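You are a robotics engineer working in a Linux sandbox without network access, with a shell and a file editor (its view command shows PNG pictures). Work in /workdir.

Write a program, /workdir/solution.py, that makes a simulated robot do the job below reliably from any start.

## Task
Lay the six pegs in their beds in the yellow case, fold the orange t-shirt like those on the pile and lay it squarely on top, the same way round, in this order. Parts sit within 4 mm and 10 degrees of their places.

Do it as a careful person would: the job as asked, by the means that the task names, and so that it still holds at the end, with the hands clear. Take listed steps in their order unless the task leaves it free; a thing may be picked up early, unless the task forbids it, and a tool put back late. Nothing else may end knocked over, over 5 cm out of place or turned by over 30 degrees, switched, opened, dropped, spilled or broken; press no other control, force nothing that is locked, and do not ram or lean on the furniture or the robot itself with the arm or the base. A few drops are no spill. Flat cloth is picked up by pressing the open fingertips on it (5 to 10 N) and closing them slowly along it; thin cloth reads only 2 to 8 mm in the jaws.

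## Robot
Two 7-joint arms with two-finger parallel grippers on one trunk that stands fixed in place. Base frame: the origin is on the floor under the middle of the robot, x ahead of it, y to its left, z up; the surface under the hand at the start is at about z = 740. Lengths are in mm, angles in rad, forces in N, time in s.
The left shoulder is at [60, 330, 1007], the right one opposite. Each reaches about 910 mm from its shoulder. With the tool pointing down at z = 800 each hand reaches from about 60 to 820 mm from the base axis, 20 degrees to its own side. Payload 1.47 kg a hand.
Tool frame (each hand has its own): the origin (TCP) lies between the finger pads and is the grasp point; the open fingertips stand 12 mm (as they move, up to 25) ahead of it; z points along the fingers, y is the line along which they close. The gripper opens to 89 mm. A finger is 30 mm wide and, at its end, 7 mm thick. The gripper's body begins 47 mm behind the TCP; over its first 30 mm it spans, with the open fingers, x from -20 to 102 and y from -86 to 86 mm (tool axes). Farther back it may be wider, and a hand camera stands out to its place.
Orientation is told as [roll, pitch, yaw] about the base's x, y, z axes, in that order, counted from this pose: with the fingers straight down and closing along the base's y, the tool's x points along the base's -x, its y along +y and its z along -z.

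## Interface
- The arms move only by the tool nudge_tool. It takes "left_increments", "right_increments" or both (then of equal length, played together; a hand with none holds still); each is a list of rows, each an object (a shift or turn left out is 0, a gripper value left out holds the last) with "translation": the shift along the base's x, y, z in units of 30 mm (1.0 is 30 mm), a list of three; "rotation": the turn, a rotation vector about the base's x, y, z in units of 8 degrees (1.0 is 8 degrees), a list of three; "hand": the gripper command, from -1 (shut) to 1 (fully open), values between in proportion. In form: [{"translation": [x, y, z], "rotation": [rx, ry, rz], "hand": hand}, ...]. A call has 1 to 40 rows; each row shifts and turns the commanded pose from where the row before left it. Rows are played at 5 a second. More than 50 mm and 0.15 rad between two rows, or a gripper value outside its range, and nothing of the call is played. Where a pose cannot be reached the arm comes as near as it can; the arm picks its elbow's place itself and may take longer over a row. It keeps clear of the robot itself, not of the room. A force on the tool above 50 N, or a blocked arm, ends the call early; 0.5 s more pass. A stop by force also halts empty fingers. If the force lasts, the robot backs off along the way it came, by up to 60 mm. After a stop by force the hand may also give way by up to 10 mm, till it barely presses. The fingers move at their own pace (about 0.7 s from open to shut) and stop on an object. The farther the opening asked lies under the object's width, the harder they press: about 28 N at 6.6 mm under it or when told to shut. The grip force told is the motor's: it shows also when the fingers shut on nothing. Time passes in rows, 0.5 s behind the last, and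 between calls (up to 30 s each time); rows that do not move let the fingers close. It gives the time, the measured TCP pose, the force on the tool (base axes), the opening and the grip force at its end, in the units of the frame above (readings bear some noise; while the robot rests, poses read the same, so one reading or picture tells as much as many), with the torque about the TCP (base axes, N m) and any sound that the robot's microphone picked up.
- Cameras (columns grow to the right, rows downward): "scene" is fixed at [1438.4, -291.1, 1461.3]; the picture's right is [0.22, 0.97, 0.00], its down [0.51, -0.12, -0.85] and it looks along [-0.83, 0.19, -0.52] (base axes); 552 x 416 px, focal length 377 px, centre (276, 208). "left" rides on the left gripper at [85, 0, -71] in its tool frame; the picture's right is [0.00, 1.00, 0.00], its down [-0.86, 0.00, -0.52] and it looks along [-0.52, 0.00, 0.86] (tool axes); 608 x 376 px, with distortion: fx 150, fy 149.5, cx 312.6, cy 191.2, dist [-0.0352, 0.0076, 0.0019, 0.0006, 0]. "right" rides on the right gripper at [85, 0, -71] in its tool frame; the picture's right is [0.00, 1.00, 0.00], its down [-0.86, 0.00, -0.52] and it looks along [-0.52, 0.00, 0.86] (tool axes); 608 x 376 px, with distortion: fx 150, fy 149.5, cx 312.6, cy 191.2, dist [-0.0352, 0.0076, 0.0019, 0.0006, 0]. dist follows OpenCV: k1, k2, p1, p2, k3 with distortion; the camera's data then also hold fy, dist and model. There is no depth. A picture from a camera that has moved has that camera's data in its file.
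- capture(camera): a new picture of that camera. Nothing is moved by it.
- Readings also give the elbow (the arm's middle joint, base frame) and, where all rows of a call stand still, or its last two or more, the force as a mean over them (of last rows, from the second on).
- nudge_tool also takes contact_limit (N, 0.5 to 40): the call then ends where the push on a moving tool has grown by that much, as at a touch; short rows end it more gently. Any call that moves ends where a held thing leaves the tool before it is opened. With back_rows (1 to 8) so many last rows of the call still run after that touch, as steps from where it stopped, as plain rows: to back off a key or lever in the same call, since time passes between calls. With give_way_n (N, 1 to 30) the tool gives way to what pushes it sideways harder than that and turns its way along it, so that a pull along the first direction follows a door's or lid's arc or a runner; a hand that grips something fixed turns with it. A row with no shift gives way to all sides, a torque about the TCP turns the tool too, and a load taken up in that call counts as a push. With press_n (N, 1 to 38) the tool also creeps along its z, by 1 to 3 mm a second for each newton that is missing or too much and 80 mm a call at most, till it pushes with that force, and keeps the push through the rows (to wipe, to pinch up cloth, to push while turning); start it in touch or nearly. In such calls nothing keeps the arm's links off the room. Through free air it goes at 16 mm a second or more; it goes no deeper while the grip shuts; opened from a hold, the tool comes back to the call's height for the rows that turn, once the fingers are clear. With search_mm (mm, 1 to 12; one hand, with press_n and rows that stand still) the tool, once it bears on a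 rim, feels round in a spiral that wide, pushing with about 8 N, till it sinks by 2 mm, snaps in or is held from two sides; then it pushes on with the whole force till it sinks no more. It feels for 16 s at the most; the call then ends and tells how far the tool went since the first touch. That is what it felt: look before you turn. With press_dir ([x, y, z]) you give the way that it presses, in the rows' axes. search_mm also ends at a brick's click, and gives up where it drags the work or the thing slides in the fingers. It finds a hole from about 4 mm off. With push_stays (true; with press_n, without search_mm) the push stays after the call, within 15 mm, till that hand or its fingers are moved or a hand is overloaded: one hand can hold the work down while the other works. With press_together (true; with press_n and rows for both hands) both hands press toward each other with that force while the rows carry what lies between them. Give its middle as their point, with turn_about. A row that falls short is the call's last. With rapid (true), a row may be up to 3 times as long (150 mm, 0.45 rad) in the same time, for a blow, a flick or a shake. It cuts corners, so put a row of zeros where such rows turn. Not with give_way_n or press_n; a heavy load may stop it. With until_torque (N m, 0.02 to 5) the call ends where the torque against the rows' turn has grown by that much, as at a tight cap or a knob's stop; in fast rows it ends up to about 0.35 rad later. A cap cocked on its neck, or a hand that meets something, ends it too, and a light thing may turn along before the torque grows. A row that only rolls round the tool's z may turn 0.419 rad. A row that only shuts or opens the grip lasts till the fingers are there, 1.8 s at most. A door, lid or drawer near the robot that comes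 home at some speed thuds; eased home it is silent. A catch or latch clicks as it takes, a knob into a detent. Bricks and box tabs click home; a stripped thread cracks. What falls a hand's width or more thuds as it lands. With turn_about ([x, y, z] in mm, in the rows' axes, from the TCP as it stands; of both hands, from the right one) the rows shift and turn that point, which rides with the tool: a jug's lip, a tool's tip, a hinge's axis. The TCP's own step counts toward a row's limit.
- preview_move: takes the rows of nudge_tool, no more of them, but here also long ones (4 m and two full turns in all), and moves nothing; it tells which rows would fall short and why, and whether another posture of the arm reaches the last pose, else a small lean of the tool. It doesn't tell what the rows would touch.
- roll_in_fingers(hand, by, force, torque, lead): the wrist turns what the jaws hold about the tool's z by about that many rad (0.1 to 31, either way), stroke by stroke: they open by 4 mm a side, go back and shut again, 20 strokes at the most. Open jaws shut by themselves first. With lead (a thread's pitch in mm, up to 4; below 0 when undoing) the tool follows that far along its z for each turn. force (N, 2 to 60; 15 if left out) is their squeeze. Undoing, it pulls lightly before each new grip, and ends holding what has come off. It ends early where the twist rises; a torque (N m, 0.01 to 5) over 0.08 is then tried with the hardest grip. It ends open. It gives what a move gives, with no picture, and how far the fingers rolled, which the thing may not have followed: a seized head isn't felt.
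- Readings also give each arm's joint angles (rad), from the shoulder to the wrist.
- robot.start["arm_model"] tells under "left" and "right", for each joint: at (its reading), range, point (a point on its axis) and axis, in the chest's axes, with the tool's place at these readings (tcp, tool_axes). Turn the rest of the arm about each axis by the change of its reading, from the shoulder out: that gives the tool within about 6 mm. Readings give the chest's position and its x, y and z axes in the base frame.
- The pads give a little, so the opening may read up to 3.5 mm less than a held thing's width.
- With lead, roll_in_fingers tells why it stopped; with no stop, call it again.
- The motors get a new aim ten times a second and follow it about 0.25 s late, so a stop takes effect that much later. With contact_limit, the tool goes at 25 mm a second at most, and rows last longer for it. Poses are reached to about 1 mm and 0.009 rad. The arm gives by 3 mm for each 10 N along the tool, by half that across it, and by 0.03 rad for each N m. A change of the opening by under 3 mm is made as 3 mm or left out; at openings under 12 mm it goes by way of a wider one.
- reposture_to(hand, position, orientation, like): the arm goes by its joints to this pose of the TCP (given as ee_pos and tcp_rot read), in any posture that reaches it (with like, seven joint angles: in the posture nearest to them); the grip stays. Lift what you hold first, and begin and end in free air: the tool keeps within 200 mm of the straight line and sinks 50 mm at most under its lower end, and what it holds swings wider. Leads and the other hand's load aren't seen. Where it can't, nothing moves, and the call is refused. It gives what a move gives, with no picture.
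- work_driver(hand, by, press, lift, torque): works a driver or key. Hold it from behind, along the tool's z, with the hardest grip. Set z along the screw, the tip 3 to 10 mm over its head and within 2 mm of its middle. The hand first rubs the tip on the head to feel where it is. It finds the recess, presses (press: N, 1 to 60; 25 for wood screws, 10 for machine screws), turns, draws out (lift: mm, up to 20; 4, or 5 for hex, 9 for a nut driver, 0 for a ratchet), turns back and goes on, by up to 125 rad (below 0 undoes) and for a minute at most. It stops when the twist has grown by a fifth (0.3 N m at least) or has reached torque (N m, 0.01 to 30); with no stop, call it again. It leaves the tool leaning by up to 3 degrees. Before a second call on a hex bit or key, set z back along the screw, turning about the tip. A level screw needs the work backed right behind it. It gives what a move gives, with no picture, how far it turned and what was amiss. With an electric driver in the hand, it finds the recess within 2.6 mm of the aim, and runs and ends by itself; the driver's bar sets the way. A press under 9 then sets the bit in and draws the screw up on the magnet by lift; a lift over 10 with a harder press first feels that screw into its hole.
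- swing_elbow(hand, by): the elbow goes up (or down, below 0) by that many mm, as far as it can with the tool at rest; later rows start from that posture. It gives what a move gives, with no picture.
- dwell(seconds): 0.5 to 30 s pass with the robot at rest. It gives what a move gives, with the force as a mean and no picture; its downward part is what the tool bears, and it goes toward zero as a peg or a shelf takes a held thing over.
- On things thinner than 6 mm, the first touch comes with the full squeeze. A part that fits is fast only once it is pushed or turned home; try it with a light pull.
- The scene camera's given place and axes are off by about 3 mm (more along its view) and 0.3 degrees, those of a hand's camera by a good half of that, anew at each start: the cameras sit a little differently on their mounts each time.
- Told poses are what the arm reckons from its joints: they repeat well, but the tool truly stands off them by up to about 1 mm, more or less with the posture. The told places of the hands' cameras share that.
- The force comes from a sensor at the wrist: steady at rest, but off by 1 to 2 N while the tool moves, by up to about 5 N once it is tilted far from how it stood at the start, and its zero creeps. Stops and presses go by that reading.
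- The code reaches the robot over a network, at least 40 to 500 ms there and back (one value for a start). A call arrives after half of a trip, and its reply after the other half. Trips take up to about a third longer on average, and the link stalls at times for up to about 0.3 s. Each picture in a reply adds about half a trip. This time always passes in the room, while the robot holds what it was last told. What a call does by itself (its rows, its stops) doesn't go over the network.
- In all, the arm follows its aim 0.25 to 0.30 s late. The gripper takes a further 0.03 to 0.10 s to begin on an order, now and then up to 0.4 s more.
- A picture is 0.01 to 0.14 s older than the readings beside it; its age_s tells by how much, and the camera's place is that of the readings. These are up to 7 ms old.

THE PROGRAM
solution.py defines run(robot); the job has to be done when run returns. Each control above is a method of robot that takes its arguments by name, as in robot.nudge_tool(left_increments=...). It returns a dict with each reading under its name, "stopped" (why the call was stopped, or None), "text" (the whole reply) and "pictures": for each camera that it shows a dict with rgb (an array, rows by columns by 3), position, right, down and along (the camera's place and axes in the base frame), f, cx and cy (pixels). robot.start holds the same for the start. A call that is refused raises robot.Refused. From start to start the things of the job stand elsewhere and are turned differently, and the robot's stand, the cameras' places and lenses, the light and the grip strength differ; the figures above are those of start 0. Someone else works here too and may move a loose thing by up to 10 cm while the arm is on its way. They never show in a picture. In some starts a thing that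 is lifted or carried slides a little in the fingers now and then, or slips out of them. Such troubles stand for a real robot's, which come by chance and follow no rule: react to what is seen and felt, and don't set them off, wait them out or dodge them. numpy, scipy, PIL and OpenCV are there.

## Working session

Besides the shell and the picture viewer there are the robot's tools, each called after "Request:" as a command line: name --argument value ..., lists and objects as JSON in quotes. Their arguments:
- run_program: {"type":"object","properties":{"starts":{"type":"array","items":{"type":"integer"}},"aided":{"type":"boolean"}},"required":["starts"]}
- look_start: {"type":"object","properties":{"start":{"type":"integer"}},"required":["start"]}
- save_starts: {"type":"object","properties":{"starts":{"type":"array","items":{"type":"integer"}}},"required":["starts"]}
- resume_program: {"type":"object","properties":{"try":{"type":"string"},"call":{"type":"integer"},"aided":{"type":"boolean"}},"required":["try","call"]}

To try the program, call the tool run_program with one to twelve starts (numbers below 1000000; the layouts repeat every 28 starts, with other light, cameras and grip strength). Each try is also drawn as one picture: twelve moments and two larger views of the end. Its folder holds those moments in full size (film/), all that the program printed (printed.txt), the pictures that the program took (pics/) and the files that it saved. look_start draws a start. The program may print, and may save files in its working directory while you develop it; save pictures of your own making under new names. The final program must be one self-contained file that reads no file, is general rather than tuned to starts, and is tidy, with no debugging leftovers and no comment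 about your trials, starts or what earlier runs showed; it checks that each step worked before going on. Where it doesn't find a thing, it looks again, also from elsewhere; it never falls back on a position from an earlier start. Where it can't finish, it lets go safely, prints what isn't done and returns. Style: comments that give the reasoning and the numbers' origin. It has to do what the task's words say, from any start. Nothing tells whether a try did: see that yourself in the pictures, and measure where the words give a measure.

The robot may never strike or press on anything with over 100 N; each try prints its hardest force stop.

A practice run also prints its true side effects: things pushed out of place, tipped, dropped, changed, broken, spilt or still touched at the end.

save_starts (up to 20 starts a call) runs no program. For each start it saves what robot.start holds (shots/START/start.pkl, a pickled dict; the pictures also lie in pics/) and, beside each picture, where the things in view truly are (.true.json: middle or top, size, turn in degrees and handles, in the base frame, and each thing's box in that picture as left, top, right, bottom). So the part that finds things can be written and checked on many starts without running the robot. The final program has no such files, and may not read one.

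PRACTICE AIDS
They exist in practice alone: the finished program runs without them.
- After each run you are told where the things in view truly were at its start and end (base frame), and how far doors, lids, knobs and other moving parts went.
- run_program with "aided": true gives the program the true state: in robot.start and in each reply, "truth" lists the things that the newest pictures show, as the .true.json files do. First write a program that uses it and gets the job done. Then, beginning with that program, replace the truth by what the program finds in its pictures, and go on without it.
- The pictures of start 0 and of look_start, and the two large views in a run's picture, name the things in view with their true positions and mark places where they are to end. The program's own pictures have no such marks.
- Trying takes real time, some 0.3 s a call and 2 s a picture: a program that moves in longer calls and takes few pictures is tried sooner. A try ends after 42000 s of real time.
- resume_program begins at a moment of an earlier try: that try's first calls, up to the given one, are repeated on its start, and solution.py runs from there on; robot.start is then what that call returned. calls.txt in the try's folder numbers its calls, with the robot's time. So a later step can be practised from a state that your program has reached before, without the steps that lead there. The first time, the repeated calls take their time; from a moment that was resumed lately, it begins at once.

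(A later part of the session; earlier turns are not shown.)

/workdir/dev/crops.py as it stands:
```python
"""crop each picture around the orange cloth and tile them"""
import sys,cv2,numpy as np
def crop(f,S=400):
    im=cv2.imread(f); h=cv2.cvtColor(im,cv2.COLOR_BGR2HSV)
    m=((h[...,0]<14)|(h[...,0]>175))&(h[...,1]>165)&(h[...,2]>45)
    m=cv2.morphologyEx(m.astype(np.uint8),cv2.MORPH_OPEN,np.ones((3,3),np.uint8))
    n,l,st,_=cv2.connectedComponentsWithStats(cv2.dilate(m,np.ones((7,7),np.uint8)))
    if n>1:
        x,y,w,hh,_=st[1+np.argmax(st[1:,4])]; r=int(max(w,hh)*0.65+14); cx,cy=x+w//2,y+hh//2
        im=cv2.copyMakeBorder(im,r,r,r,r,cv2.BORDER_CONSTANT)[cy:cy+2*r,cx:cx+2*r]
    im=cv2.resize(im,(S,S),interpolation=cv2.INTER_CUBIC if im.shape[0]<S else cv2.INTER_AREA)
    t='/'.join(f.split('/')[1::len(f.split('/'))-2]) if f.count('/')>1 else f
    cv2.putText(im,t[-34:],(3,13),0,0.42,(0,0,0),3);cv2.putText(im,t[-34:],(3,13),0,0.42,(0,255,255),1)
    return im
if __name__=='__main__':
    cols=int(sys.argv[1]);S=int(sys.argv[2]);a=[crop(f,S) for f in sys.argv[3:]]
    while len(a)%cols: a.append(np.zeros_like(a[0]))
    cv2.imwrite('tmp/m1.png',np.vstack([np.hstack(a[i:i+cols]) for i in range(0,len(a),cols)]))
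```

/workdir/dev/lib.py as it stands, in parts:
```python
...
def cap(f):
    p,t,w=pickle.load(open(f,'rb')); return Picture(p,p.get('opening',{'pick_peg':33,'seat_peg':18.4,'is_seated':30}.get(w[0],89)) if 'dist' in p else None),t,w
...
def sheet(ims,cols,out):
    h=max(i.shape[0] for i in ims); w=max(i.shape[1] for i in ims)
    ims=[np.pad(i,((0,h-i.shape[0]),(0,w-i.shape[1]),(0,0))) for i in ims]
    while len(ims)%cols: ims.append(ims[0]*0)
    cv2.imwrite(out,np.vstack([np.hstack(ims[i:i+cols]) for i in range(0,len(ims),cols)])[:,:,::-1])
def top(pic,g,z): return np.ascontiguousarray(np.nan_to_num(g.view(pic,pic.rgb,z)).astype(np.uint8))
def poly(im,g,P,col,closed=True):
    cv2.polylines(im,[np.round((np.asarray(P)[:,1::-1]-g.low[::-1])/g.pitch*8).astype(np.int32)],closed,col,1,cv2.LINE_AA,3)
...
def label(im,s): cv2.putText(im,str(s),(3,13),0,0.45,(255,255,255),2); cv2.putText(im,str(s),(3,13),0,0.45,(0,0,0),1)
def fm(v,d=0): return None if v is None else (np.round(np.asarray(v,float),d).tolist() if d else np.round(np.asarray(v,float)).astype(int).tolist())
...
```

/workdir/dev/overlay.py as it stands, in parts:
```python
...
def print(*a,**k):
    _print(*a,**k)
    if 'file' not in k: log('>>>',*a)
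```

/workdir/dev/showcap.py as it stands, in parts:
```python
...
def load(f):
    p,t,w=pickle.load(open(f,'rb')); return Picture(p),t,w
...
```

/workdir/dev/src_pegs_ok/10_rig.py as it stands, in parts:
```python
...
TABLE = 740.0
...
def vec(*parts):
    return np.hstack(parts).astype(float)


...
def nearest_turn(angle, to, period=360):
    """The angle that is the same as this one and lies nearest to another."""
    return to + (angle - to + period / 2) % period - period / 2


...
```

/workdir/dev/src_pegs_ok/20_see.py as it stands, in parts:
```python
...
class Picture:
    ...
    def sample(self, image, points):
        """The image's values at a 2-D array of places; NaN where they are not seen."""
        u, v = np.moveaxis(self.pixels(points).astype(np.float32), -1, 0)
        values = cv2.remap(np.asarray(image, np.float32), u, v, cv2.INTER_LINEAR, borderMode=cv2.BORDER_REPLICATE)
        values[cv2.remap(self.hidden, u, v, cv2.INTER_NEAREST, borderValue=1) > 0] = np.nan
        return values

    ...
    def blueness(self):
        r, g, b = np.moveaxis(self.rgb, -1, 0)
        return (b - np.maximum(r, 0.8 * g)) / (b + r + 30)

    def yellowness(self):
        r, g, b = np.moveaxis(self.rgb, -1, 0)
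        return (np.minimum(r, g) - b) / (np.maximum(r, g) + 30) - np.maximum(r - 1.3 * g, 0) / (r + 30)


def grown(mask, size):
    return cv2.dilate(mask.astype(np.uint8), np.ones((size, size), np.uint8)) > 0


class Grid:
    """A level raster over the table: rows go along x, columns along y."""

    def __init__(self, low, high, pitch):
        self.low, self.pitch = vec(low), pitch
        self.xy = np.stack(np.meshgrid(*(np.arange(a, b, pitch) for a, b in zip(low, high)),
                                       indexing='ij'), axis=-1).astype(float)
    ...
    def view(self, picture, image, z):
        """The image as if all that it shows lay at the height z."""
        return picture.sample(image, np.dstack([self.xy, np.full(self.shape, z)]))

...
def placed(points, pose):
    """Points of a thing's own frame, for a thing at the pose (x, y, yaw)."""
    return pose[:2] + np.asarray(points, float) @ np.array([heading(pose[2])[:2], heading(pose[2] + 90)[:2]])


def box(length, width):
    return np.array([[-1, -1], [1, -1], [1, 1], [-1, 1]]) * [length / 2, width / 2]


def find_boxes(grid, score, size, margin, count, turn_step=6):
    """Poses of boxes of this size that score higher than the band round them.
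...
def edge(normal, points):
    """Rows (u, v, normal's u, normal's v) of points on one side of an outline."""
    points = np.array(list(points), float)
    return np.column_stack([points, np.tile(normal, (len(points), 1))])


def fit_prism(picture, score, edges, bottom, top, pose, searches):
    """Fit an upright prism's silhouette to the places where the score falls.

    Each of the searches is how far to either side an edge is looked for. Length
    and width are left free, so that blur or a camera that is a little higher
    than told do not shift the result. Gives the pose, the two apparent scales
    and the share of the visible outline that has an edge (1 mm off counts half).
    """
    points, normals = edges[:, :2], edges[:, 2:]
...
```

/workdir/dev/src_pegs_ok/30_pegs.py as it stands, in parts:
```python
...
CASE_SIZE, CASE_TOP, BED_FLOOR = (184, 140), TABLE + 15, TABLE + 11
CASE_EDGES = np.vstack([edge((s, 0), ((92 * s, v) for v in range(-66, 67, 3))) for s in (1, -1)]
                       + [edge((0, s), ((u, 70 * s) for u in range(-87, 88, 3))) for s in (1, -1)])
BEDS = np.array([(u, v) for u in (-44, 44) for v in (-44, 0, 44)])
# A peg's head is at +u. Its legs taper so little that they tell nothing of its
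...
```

View /workdir/tmp/m1.png

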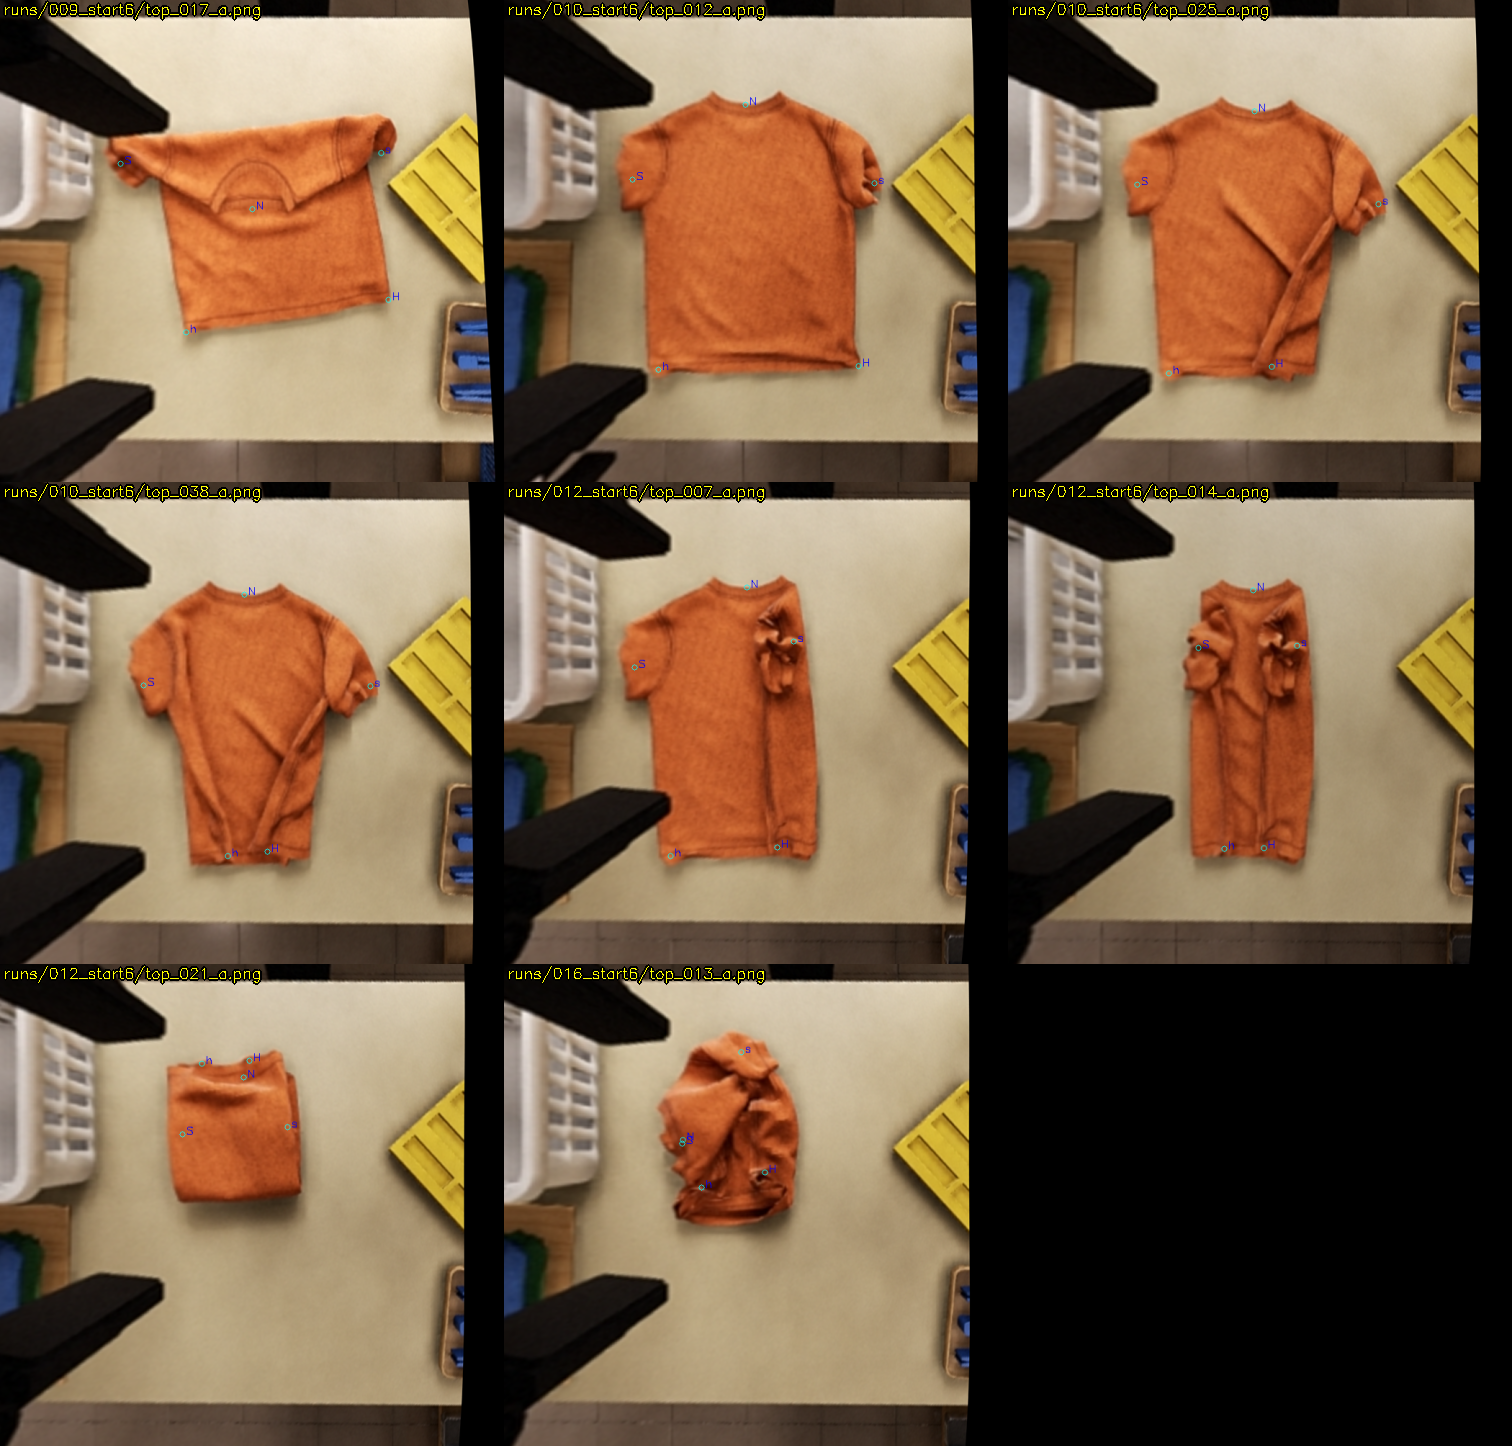

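```bash
cd /workdir; ls runs/008_start*/top* runs/010_start6/pics runs/009_start6/pics | tr '\n' ' '; python3 dev/crops.py 6 250 runs/008_start*/top*.png runs/009_start6/pics/*scene.png runs/010_start6/pics/*scene.png runs/007_start*/pics/*scene.png
```

```text
runs/008_start1/top_008_a.png runs/008_start1/top_017_a.png runs/008_start1/top_026_a.png runs/008_start16/top_008_a.png runs/008_start16/top_017_a.png runs/008_start16/top_026_a.png runs/008_start25/top_008_a.png runs/008_start25/top_020_a.png runs/008_start25/top_032_a.png runs/008_start6/top_008_a.png runs/008_start6/top_020_a.png runs/008_start6/top_032_a.png  runs/009_start6/pics: 020_left.json 020_left.png 025_left.json 025_left.png 028_left.json 028_left.png 031_left.json 031_left.png 033_scene.json 033_scene.png 034_left.json 034_left.png 037_scene.json 037_scene.png 042_left.json 042_left.png 043_scene.json 043_scene.png  runs/010_start6/pics: 045_scene.json 045_scene.png 046_scene.json 046_scene.png 051_left.json 051_left.png 054_scene.json 054_scene.png 061_left.json 061_left.png 067_left.json 067_left.png 068_right.json 068_right.png 071_left.json 071_left.png 072_right.json 072_right.png 077_left.json 077_left.png 083_right.json 083_right.png 084_left.json 084_left.png 086_right.json 086_right.png 087_left.json 087_left.png 092_left.json 092_left.png 
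```

View /workdir/tmp/m1.png

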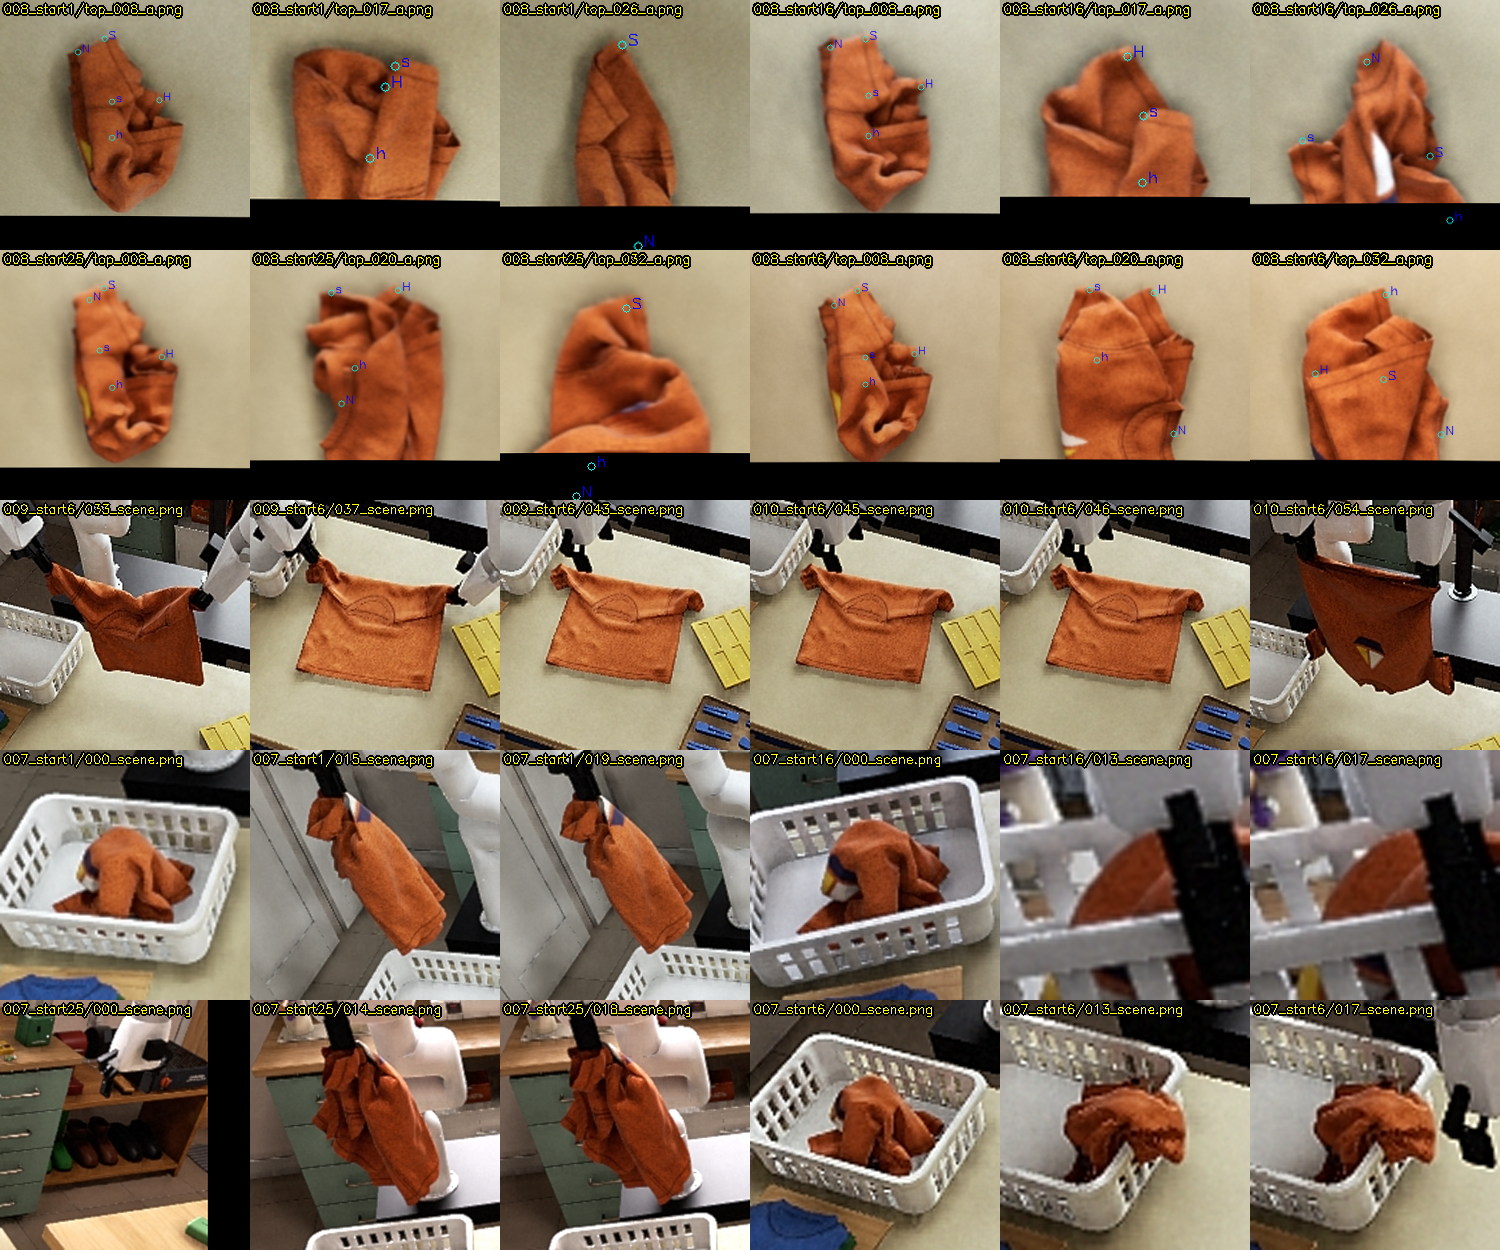

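```bash
cd /workdir; cat > tmp/a.py <<'E'
exec(open('dev/lib.py').read())
import re
D={}
for f in sorted(glob.glob('runs/01[789]*/cap_*.pkl')):
    n=int(re.search(r'start(\d+)',f).group(1))
    p,t,w=pickle.load(open(f,'rb'))
    for x in t:
        if 'size' in x: D.setdefault(n,{}).setdefault(x['name'],x)
def P(x): return placed(box(*x['size'][:2]),vec(x['centre'][:2],x['yaw']))
for n in sorted(D):
    d=D[n]; out=[n]
    for k in ('small white clothes basket','t-shirt pile board','folded blue t-shirt','yellow peg case','peg tray'):
        if k in d:
            q=P(d[k]); out.append(f"{k.split()[-1][:4]} x{q[:,0].min():.0f}..{q[:,0].max():.0f} y{q[:,1].min():.0f}..{q[:,1].max():.0f} a{d[k]['yaw']:.0f}|")
    print(*out)
pickle.dump(D,open('tmp/layouts.pkl','wb'))
ims=[]
for n in (1,8,12,17,24):
    fs=sorted(glob.glob(f'runs/019_start{n}/cap_*.pkl'))[-5:-1]
    for f in fs[:3]:
        pic,t,w=cap(f); im=pic.rgb.astype(np.uint8).copy(); label(im,f[5:]); ims.append(im)
sheet(ims,3,'tmp/m1.png')
E
python3 tmp/a.py
```

```text
0 bask x299..553 y-722..-394 a92| boar x569..831 y-705..-473 a87| t-sh x601..807 y-685..-499 a88| case x410..630 y21..253 a-125| tray x645..819 y48..264 a83|
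1 bask x309..551 y-520..-200 a90| boar x565..829 y-494..-258 a94| t-sh x596..808 y-475..-281 a94| case x416..614 y202..360 a-174| tray x642..824 y242..466 a80|
2 bask x304..552 y-581..-257 a89| boar x570..832 y-522..-290 a93| t-sh x599..811 y-506..-312 a94| case x423..601 y153..363 a-103| tray x657..821 y207..417 a86|
4 bask x239..503 y-621..-285 a86| boar x518..780 y-595..-363 a87| t-sh x551..757 y-575..-389 a88| case x369..567 y134..358 a-112| tray x600..750 y175..375 a90|
8 bask x342..596 y-595..-267 a88| boar x614..872 y-605..-377 a88| t-sh x646..848 y-586..-402 a89| case x512..664 y89..283 a94| tray x683..857 y162..378 a83|
10 bask x296..544 y-573..-249 a91| boar x566..824 y-544..-316 a88| t-sh x598..800 y-525..-341 a89| case x408..606 y223..447 a-68| tray x622..802 y201..423 a99|
12 bask x289..547 y-727..-395 a87| boar x565..827 y-683..-451 a87| t-sh x596..804 y-665..-475 a87| case x374..604 y6..232 a140| tray x657..817 y45..253 a93|
17 bask x359..601 y-620..-300 a90| boar x619..881 y-557..-325 a87| t-sh x652..858 y-537..-351 a88| case x421..641 y197..389 a-19| tray x688..842 y155..357 a91|
19 bask x286..550 y-564..-228 a86| boar x565..827 y-534..-302 a93| t-sh x595..807 y-517..-323 a94| case x435..607 y160..368 a-79| tray x644..826 y175..399 a80|
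24 bask x309..551 y-720..-400 a90| boar x560..810 y-700..-480 a90| t-sh x589..791 y-685..-501 a91| case x421..597 y27..237 a78| tray x639..795 y65..271 a92|
26 bask x260..502 y-524..-204 a90| boar x518..782 y-517..-281 a86| t-sh x550..758 y-497..-307 a87| case x365..581 y193..423 a-122| tray x610..760 y275..475 a90|
```

View /workdir/tmp/m1.png

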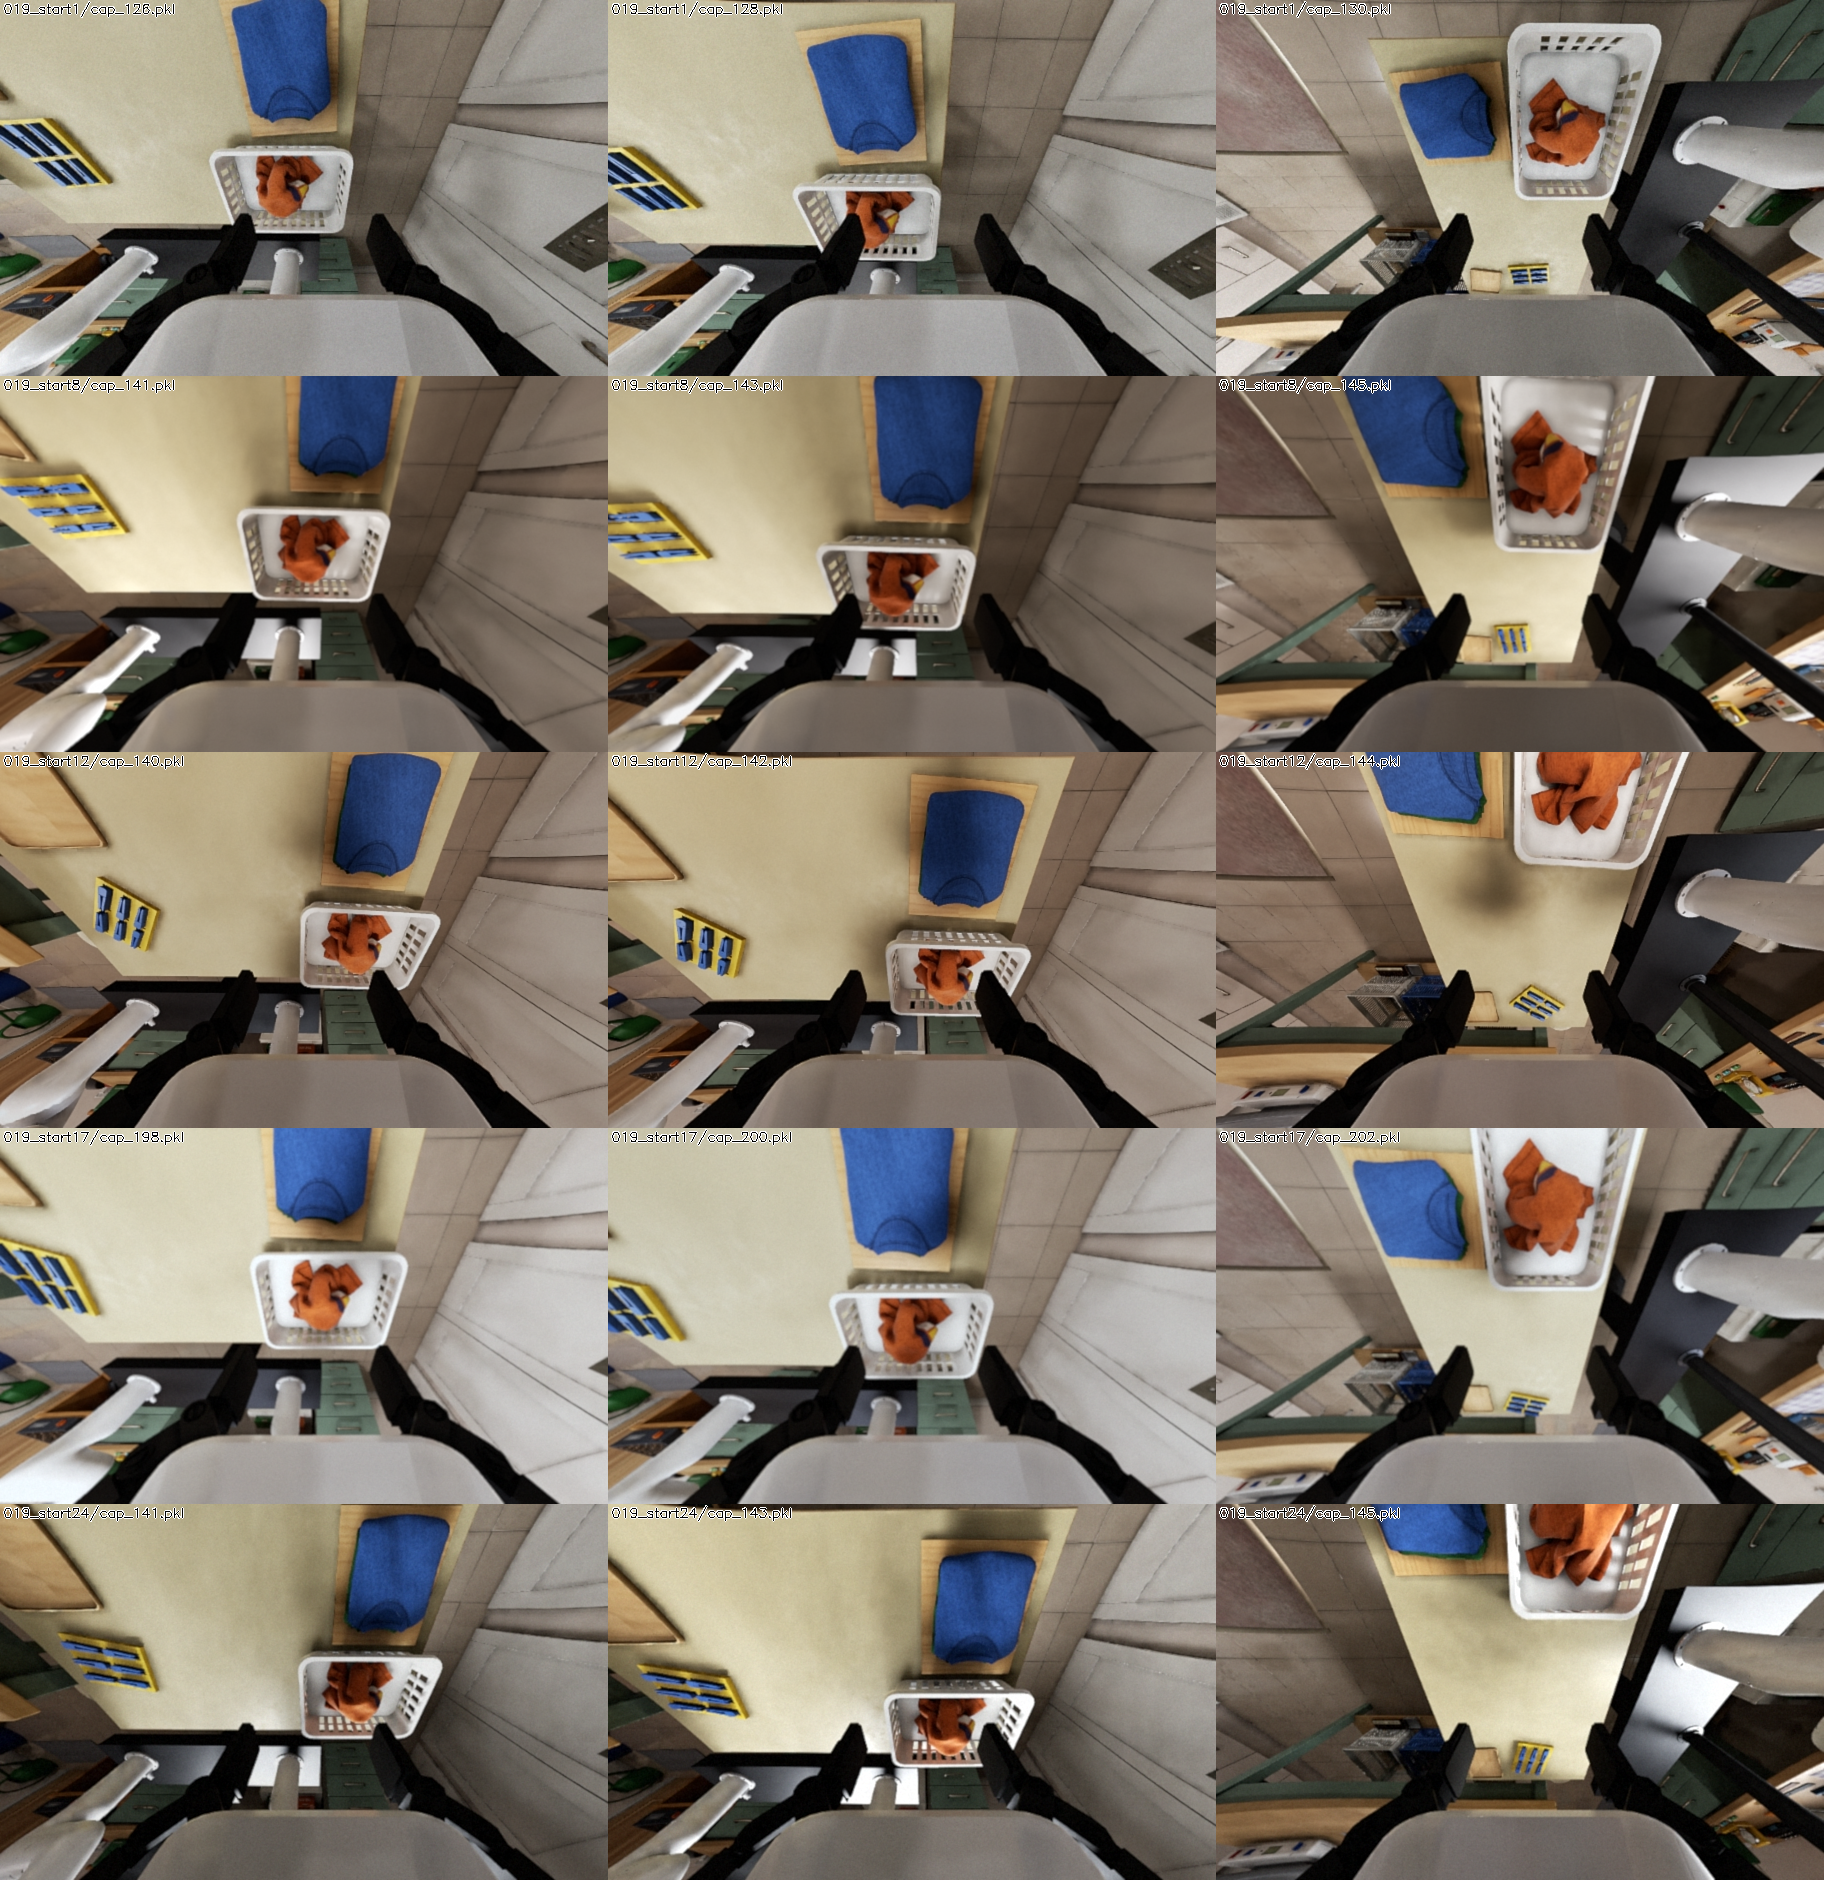

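```bash
cd /workdir; cat > tmp/a.py <<'E'
exec(open('dev/lib.py').read())
import re
D=pickle.load(open('tmp/layouts.pkl','rb'))
ims=[]
for d in sorted(glob.glob('runs/01[79]_*')):
    n=int(re.search(r'start(\d+)',d).group(1))
    fs=[f for f in sorted(glob.glob(d+'/cap_*.pkl')) if pickle.load(open(f,'rb'))[2][0]=='run']
    if not fs or n not in D or 't-shirt pile board' not in D[n]: print(d,'none'); continue
    pic,t,w=cap(fs[0]); L=D[n]
    def col(P,z):
        v=pic.sample(pic.rgb,np.array([[vec(p,z) for p in P]]))[0]; return np.nanmedian(v,axis=0)
    pose=lambda k:vec(L[k]['centre'][:2],L[k]['yaw'])
    b=pose('small white clothes basket'); bo=pose('t-shirt pile board')
    out={'shirt':col(placed([(u,v) for u in range(-20,40,10) for v in range(-20,30,10)],b),830),
     'rim':col(placed([(u,v) for u in range(-100,100,10) for v in (-116,116)],b),830),
     'wood':col(placed([(u,v) for u in (-103,103) for v in range(-90,90,10)]+[(u,115) for u in range(-90,90,10)],bo),746),
     'table':col([(x,y) for x in range(450,650,20) for y in range(int(b[1])+220,int(b[1])+400,20)],740),
     'blue':col(placed([(u,v) for u in range(-60,60,10) for v in range(-60,60,10)],bo),787)}
    print(n,*[f"{k}{fm(v)} {v[1]/v[0]:.2f} {v[2]/v[0]:.2f}" for k,v in out.items()])
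    r,g,bl=np.moveaxis(pic.rgb,-1,0)
    s=(r-g)/(r+12)
    if len(ims)<9: ims.append(cv2.applyColorMap(np.clip(s*400,0,255).astype(np.uint8),cv2.COLORMAP_JET)[:,:,::-1])
sheet(ims,3,'tmp/m1.png')
E
python3 tmp/a.py
```

```text
0 shirt[189, 108, 67] 0.57 0.36 rim[212, 221, 233] 1.04 1.09 wood[175, 159, 126] 0.91 0.72 table[191, 196, 183] 1.03 0.96 blue[30, 61, 130] 2.03 4.36
10 shirt[186, 82, 38] 0.44 0.20 rim[226, 222, 218] 0.98 0.96 wood[209, 174, 117] 0.83 0.56 table[219, 210, 175] 0.96 0.80 blue[53, 85, 151] 1.62 2.87
12 shirt[198, 96, 46] 0.49 0.23 rim[224, 215, 207] 0.96 0.92 wood[188, 148, 100] 0.78 0.53 table[202, 185, 145] 0.91 0.72 blue[27, 46, 88] 1.71 3.26
17 shirt[165, 76, 39] 0.46 0.24 rim[241, 244, 244] 1.01 1.01 wood[232, 211, 162] 0.91 0.70 table[222, 217, 192] 0.98 0.86 blue[62, 103, 182] 1.67 2.96
19 shirt[184, 91, 42] 0.50 0.23 rim[201, 196, 190] 0.98 0.95 wood[209, 182, 130] 0.87 0.62 table[211, 201, 164] 0.95 0.78 blue[49, 85, 151] 1.74 3.08
2 shirt[109, 40, 13] 0.36 0.12 rim[220, 214, 202] 0.97 0.92 wood[135, 100, 61] 0.74 0.45 table[220, 206, 162] 0.94 0.74 blue[36, 62, 109] 1.74 3.06
4 shirt[101, 36, 11] 0.36 0.11 rim[254, 251, 242] 0.99 0.95 wood[158, 120, 75] 0.76 0.47 table[255, 250, 206] 0.98 0.81 blue[50, 85, 150] 1.72 3.03
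8 shirt[115, 42, 14] 0.37 0.12 rim[205, 197, 189] 0.96 0.92 wood[143, 106, 68] 0.74 0.48 table[215, 204, 172] 0.95 0.80 blue[30, 53, 100] 1.78 3.34
1 shirt[164, 80, 39] 0.49 0.24 rim[193, 193, 193] 1.00 1.00 wood[170, 143, 103] 0.85 0.61 table[194, 188, 163] 0.97 0.84 blue[40, 72, 135] 1.82 3.38
12 shirt[173, 83, 38] 0.48 0.22 rim[193, 185, 179] 0.96 0.93 wood[139, 97, 68] 0.70 0.49 table[185, 170, 136] 0.92 0.74 blue[40, 64, 115] 1.60 2.87
17 shirt[206, 114, 58] 0.55 0.28 rim[209, 207, 205] 0.99 0.98 wood[172, 135, 90] 0.79 0.52 table[219, 214, 192] 0.98 0.88 blue[52, 88, 160] 1.70 3.10
24 shirt[111, 46, 18] 0.41 0.16 rim[215, 216, 214] 1.00 0.99 wood[95, 72, 66] 0.76 0.70 table[185, 177, 148] 0.96 0.80 blue[38, 69, 131] 1.81 3.43
8 shirt[160, 67, 27] 0.42 0.17 rim[209, 200, 193] 0.96 0.92 wood[109, 76, 43] 0.69 0.40 table[225, 213, 179] 0.95 0.80 blue[31, 54, 102] 1.77 3.33
```

```bash
cd /workdir; python3 - <<'E'
p='dev/src/20_see.py'; s=open(p).read()
s=s.replace('''        return (np.minimum(r, g) - b) / (np.maximum(r, g) + 30) - np.maximum(r - 1.3 * g, 0) / (r + 30)
''','''        return (np.minimum(r, g) - b) / (np.maximum(r, g) + 30) - np.maximum(r - 1.3 * g, 0) / (r + 30)

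    def redness(self):
        return (self.rgb[..., 0] - self.rgb[..., 1]) / (self.rgb[..., 0] + 30)

    def whiteness(self):
        return self.rgb.min(axis=-1) / (self.rgb.max(axis=-1) + 30)

    def orangeness(self):
        """Above 0 on the shirt: the limit on green lies halfway between it and wood, in any light."""
        r, g, _ = np.moveaxis(self.rgb, -1, 0)
        return 0.38 + 0.0015 * r - (g + 3) / (r + 3)
''')
s=s.replace('''def fit_prism(''','''def box_edges(length, width, corner):
    """The sides of a box, without its rounded corners."""
    along, across = (np.arange(corner - half, half - corner, 3) for half in (length / 2, width / 2))
    return np.vstack([edge((s, 0), ((s * length / 2, v) for v in across)) for s in (1, -1)]
                     + [edge((0, s), ((u, s * width / 2) for u in along)) for s in (1, -1)])


def fit_prism(''')
open(p,'w').write(s)
p='dev/src/30_pegs.py'; s=open(p).read()
s=s.replace('''CASE_EDGES = np.vstack([edge((s, 0), ((92 * s, v) for v in range(-66, 67, 3))) for s in (1, -1)]
                       + [edge((0, s), ((u, 70 * s) for u in range(-87, 88, 3))) for s in (1, -1)])
''','''CASE_EDGES = box_edges(*CASE_SIZE, 4)
''')
open(p,'w').write(s)
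E
cat > dev/src/40_site.py <<'E'
# ---------------------------------------------------------------- the folding place

# Sizes along x and along y, as measured in rectified pictures.
BASKET_SIZE, BASKET_RIM = (242, 320), TABLE + 90
BOARD_SIZE, BOARD_TOP = (250, 220), TABLE + 6
PILE_SIZE, PILE_TOP = (199, 180), TABLE + 47


def upright(pose):
    """The same box, told with a yaw near 0."""
    return vec(pose[:2], nearest_turn(pose[2], 0, 180))


def locate_basket(picture, grid):
    score = np.where(grown(picture.orangeness() > 0, 5), np.nan, picture.whiteness())
    (contrast, pose), = find_boxes(grid, grid.view(picture, score, BASKET_RIM), BASKET_SIZE, 20, 1)
    pose, scales, share = fit_prism(picture, score, box_edges(*BASKET_SIZE, 35), BASKET_RIM, BASKET_RIM,
                                    upright(pose), [14, 8, 4, 4])
    return pose, contrast, scales, share


def locate_pile(picture, grid):
    score = np.clip(picture.blueness() * 3, 0, 1)
    (contrast, pose), = find_boxes(grid, grid.view(picture, score, PILE_TOP - 5), PILE_SIZE, 20, 1)
    pose, scales, share = fit_prism(picture, score, box_edges(*PILE_SIZE, 30), PILE_TOP - 14, PILE_TOP - 8,
                                    vec(pose[:2], nearest_turn(pose[2], 0, 90)), [14, 8, 4, 4])
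    return pose, contrast, scales, share


def locate_board(picture, near):
    covered = grown((picture.orangeness() > 0) | (picture.redness() < -0.1), 3)
    pose, scales, share = fit_prism(picture, np.where(covered, np.nan, 2 * picture.redness()),
                                    box_edges(*BOARD_SIZE, 8), TABLE, BOARD_TOP, near, [9, 6, 4, 4])
    return pose, 0, scales, share
E
cat > tmp/a.py <<'E'
exec(open('dev/lib.py').read())
import re,time
D=pickle.load(open('tmp/layouts.pkl','rb'))
for d in sorted(glob.glob('runs/01[79]_*')):
    n=int(re.search(r'start(\d+)',d).group(1))
    fs=[f for f in sorted(glob.glob(d+'/cap_*.pkl')) if pickle.load(open(f,'rb'))[2][0]=='run']
    if not fs or n not in D or 't-shirt pile board' not in D[n]: continue
    for f in fs[:2]:
        pic,t,w=cap(f); L=D[n]
        if 'dist' not in pic.data: continue
        pose=lambda k:vec(L[k]['centre'][:2],L[k]['yaw']-90)
        g=Grid((150,-850),(950,-100),5); t0=time.time()
        b=locate_basket(pic,g); p=locate_pile(pic,g); o=locate_board(pic,p[0])
        print(n,*[f"{nm} {fm(r[0]-pose(k),1)} c{r[1]:.2f} {fm(r[2]*100)} s{r[3]:.2f} |" for nm,r,k in (('bask',b,'small white clothes basket'),('pile',p,'folded blue t-shirt'),('board',o,'t-shirt pile board'))],fm(o[0]-p[0]))
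E
python3 tmp/a.py
```

```text
0 bask [80.4, 456.3, -50.9] c0.34 [103, 100] s0.03 | pile [5.3, 7.7, 0.6] c0.79 [92, 92] s0.44 | board [0.0, 4.3, -0.0] c0.00 [101, 101] s0.56 | [-9, 0, -2]
0 bask [-16.7, 432.5, -0.2] c0.32 [100, 99] s0.09 | pile [-7.7, 13.8, 60.4] c0.56 [100, 100] s0.16 | board [-5.0, 12.1, 62.9] c0.00 [100, 95] s0.02 | [-1, 1, 2]
10 bask [-234.6, 25.5, -52.7] c0.44 [100, 100] s0.04 | pile [1.3, 1.5, -0.3] c0.77 [91, 91] s0.47 | board [0.2, -1.0, 0.4] c0.00 [98, 100] s0.53 | [-5, 0, 0]
10 bask [-125.1, -109.3, -103.6] c0.41 [100, 104] s0.14 | pile [0.7, 2.1, 1.4] c0.77 [91, 91] s0.45 | board [1.5, 0.0, 0.4] c0.00 [98, 100] s0.58 | [-3, 1, -2]
12 bask [-207.8, -36.7, 72.7] c0.31 [98, 101] s0.03 | pile [1.1, 2.9, 1.9] c0.76 [90, 91] s0.47 | board [0.1, -0.4, -0.4] c0.00 [97, 100] s0.59 | [-5, 0, -2]
12 bask [2.0, 59.5, 0.2] c0.29 [104, 100] s0.45 | pile [-1.5, -5.0, -2.7] c0.79 [91, 100] s0.60 | board [-2.7, 2.0, -0.2] c0.00 [100, 100] s0.65 | [-5, 10, 2]
17 bask [19.7, -385.8, 47.4] c0.37 [102, 100] s0.02 | pile [13.5, 1.7, -0.4] c0.85 [100, 91] s0.41 | board [23.2, -1.2, 0.3] c0.00 [100, 101] s0.29 | [5, 0, 0]
17 bask [-336.3, 208.2, -7.3] c0.33 [98, 99] s0.05 | pile [2.0, -0.4, 2.6] c0.79 [92, 92] s0.51 | board [-1.1, -3.0, 0.6] c0.00 [102, 100] s0.62 | [-8, 0, -3]
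19 bask [-217.3, 26.3, -59.5] c0.42 [99, 100] s0.03 | pile [6.2, 0.4, 2.5] c0.77 [90, 92] s0.48 | board [1.6, -1.7, 0.2] c0.00 [101, 100] s0.57 | [-10, 0, -3]
19 bask [-130.5, -130.8, -91.7] c0.38 [100, 101] s0.19 | pile [0.1, -0.1, 2.4] c0.77 [91, 91] s0.47 | board [-2.2, -2.0, 0.5] c0.00 [100, 99] s0.73 | [-7, 0, -3]
2 bask [-227.9, 46.7, -63.1] c0.49 [103, 100] s0.08 | pile [4.0, 2.9, 0.8] c0.75 [90, 91] s0.44 | board [2.1, 0.7, 0.2] c0.00 [98, 99] s0.67 | [-6, 1, -2]
2 bask [-290.1, 153.0, 0.9] c0.41 [98, 100] s0.36 | pile [2.0, 2.9, 2.3] c0.74 [90, 91] s0.50 | board [-1.6, -0.5, 0.1] c0.00 [101, 99] s0.57 | [-8, 0, -3]
4 bask [117.5, 334.8, -46.0] c0.41 [107, 100] s0.01 | pile [5.0, 3.0, 0.2] c0.79 [92, 92] s0.43 | board [2.5, 0.6, 0.2] c0.00 [100, 101] s0.67 | [-7, 1, -1]
4 bask [30.1, 309.5, 3.5] c0.40 [100, 100] s0.26 | pile [5.3, -7.8, -4.2] c0.94 [92, 100] s0.61 | board [4.5, -1.1, 0.3] c0.00 [101, 100] s0.66 | [-6, 10, 4]
8 bask [-297.8, 53.2, 2.0] c0.40 [100, 100] s0.27 | pile [11.3, 0.7, -2.3] c0.79 [100, 93] s0.46 | board [1.8, 2.5, 0.3] c0.00 [100, 100] s0.56 | [-14, 5, 2]
8 bask [-334.1, 172.7, 2.1] c0.38 [99, 100] s0.34 | pile [2.1, -6.0, -3.9] c0.93 [91, 100] s0.57 | board [-0.2, 1.1, 0.5] c0.00 [101, 100] s0.72 | [-6, 10, 3]
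1 bask [-36.5, -474.8, 40.3] c0.38 [97, 100] s0.00 | pile [14.7, 3.1, 0.5] c0.85 [100, 91] s0.42 | board [9.1, 0.7, -0.7] c0.00 [100, 99] s0.47 | [-11, 0, -1]
1 bask [59.7, 218.6, -33.2] c0.42 [105, 100] s0.03 | pile [6.4, 1.7, 2.0] c0.77 [90, 93] s0.47 | board [1.8, -0.1, -0.5] c0.00 [100, 100] s0.67 | [-10, 0, -3]
12 bask [-56.0, -209.4, 10.8] c0.34 [103, 100] s0.02 | pile [9.8, 2.8, 1.4] c0.81 [100, 91] s0.44 | board [2.8, -0.6, -0.4] c0.00 [100, 100] s0.58 | [-11, 0, -2]
12 bask [-178.1, -26.1, 93.5] c0.32 [98, 100] s0.32 | pile [1.0, 3.1, 1.8] c0.76 [90, 91] s0.47 | board [-4.5, -0.3, -0.3] c0.00 [101, 100] s0.63 | [-9, 0, -2]
17 bask [-95.0, -377.3, 41.2] c0.39 [96, 100] s0.00 | pile [11.9, 2.6, 2.5] c0.85 [100, 92] s0.50 | board [8.2, -0.2, 0.2] c0.00 [100, 100] s0.28 | [-9, 0, -3]
17 bask [43.3, -389.1, 46.2] c0.38 [102, 101] s0.01 | pile [13.7, 1.7, 0.7] c0.85 [100, 92] s0.40 | board [23.4, -1.4, 0.3] c0.00 [100, 101] s0.36 | [5, 0, -1]
24 bask [-281.3, 178.5, 0.3] c0.39 [102, 100] s0.30 | pile [8.7, 5.5, 2.3] c0.79 [100, 93] s0.46 | board [0.1, -0.4, 0.2] c0.00 [100, 101] s0.53 | [-14, -3, -3]
24 bask [-271.8, 187.8, -89.2] c0.40 [100, 100] s0.60 | pile [-0.5, 4.5, 0.8] c0.77 [91, 92] s0.44 | board [-6.1, 0.1, 0.0] c0.00 [102, 100] s0.68 | [-11, -1, -2]
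8 bask [-320.7, 44.5, 1.7] c0.40 [104, 100] s0.19 | pile [9.9, 6.6, 3.4] c0.84 [100, 92] s0.50 | board [-3.7, 2.8, 0.4] c0.00 [100, 100] s0.66 | [-18, -1, -4]
8 bask [-260.0, 72.0, -70.8] c0.41 [100, 100] s0.06 | pile [12.0, 5.0, -1.9] c0.84 [100, 88] s0.51 | board [19.0, 2.0, 0.3] c0.00 [100, 100] s0.56 | [3, 0, 1]
```

```bash
cd /workdir; cat > tmp/a.py <<'E'
exec(open('dev/lib.py').read())
import re,time
D=pickle.load(open('tmp/layouts.pkl','rb'))
ims=[];ims2=[]
for d in ('runs/017_start0','runs/019_start12','runs/019_start8','runs/017_start4'):
    n=int(re.search(r'start(\d+)',d).group(1))
    fs=[f for f in sorted(glob.glob(d+'/cap_*.pkl')) if pickle.load(open(f,'rb'))[2][0]=='run']
    L=D[n]; pose=lambda k:vec(L[k]['centre'][:2],L[k]['yaw']-90)
    pic,t,w=cap(fs[0]); b=pose('small white clothes basket')
    g=Grid(b[:2]-220,b[:2]+220,1.2); im=top(pic,g,830); poly(im,g,placed(box(242,320),b),(255,0,0)); ims.append(im)
    pic,t,w=cap(fs[1 if n else 0]); p=pose('folded blue t-shirt')
    g=Grid(p[:2]-146,p[:2]+146,0.8); im=top(pic,g,780); poly(im,g,placed(box(199,180),p),(255,0,0)); poly(im,g,placed(box(199,180),pose('folded green t-shirt')),(0,255,0)); ims2.append(im)
sheet(ims+ims2,4,'tmp/m1.png')
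E
python3 tmp/a.py
```

```text
(no output)
```

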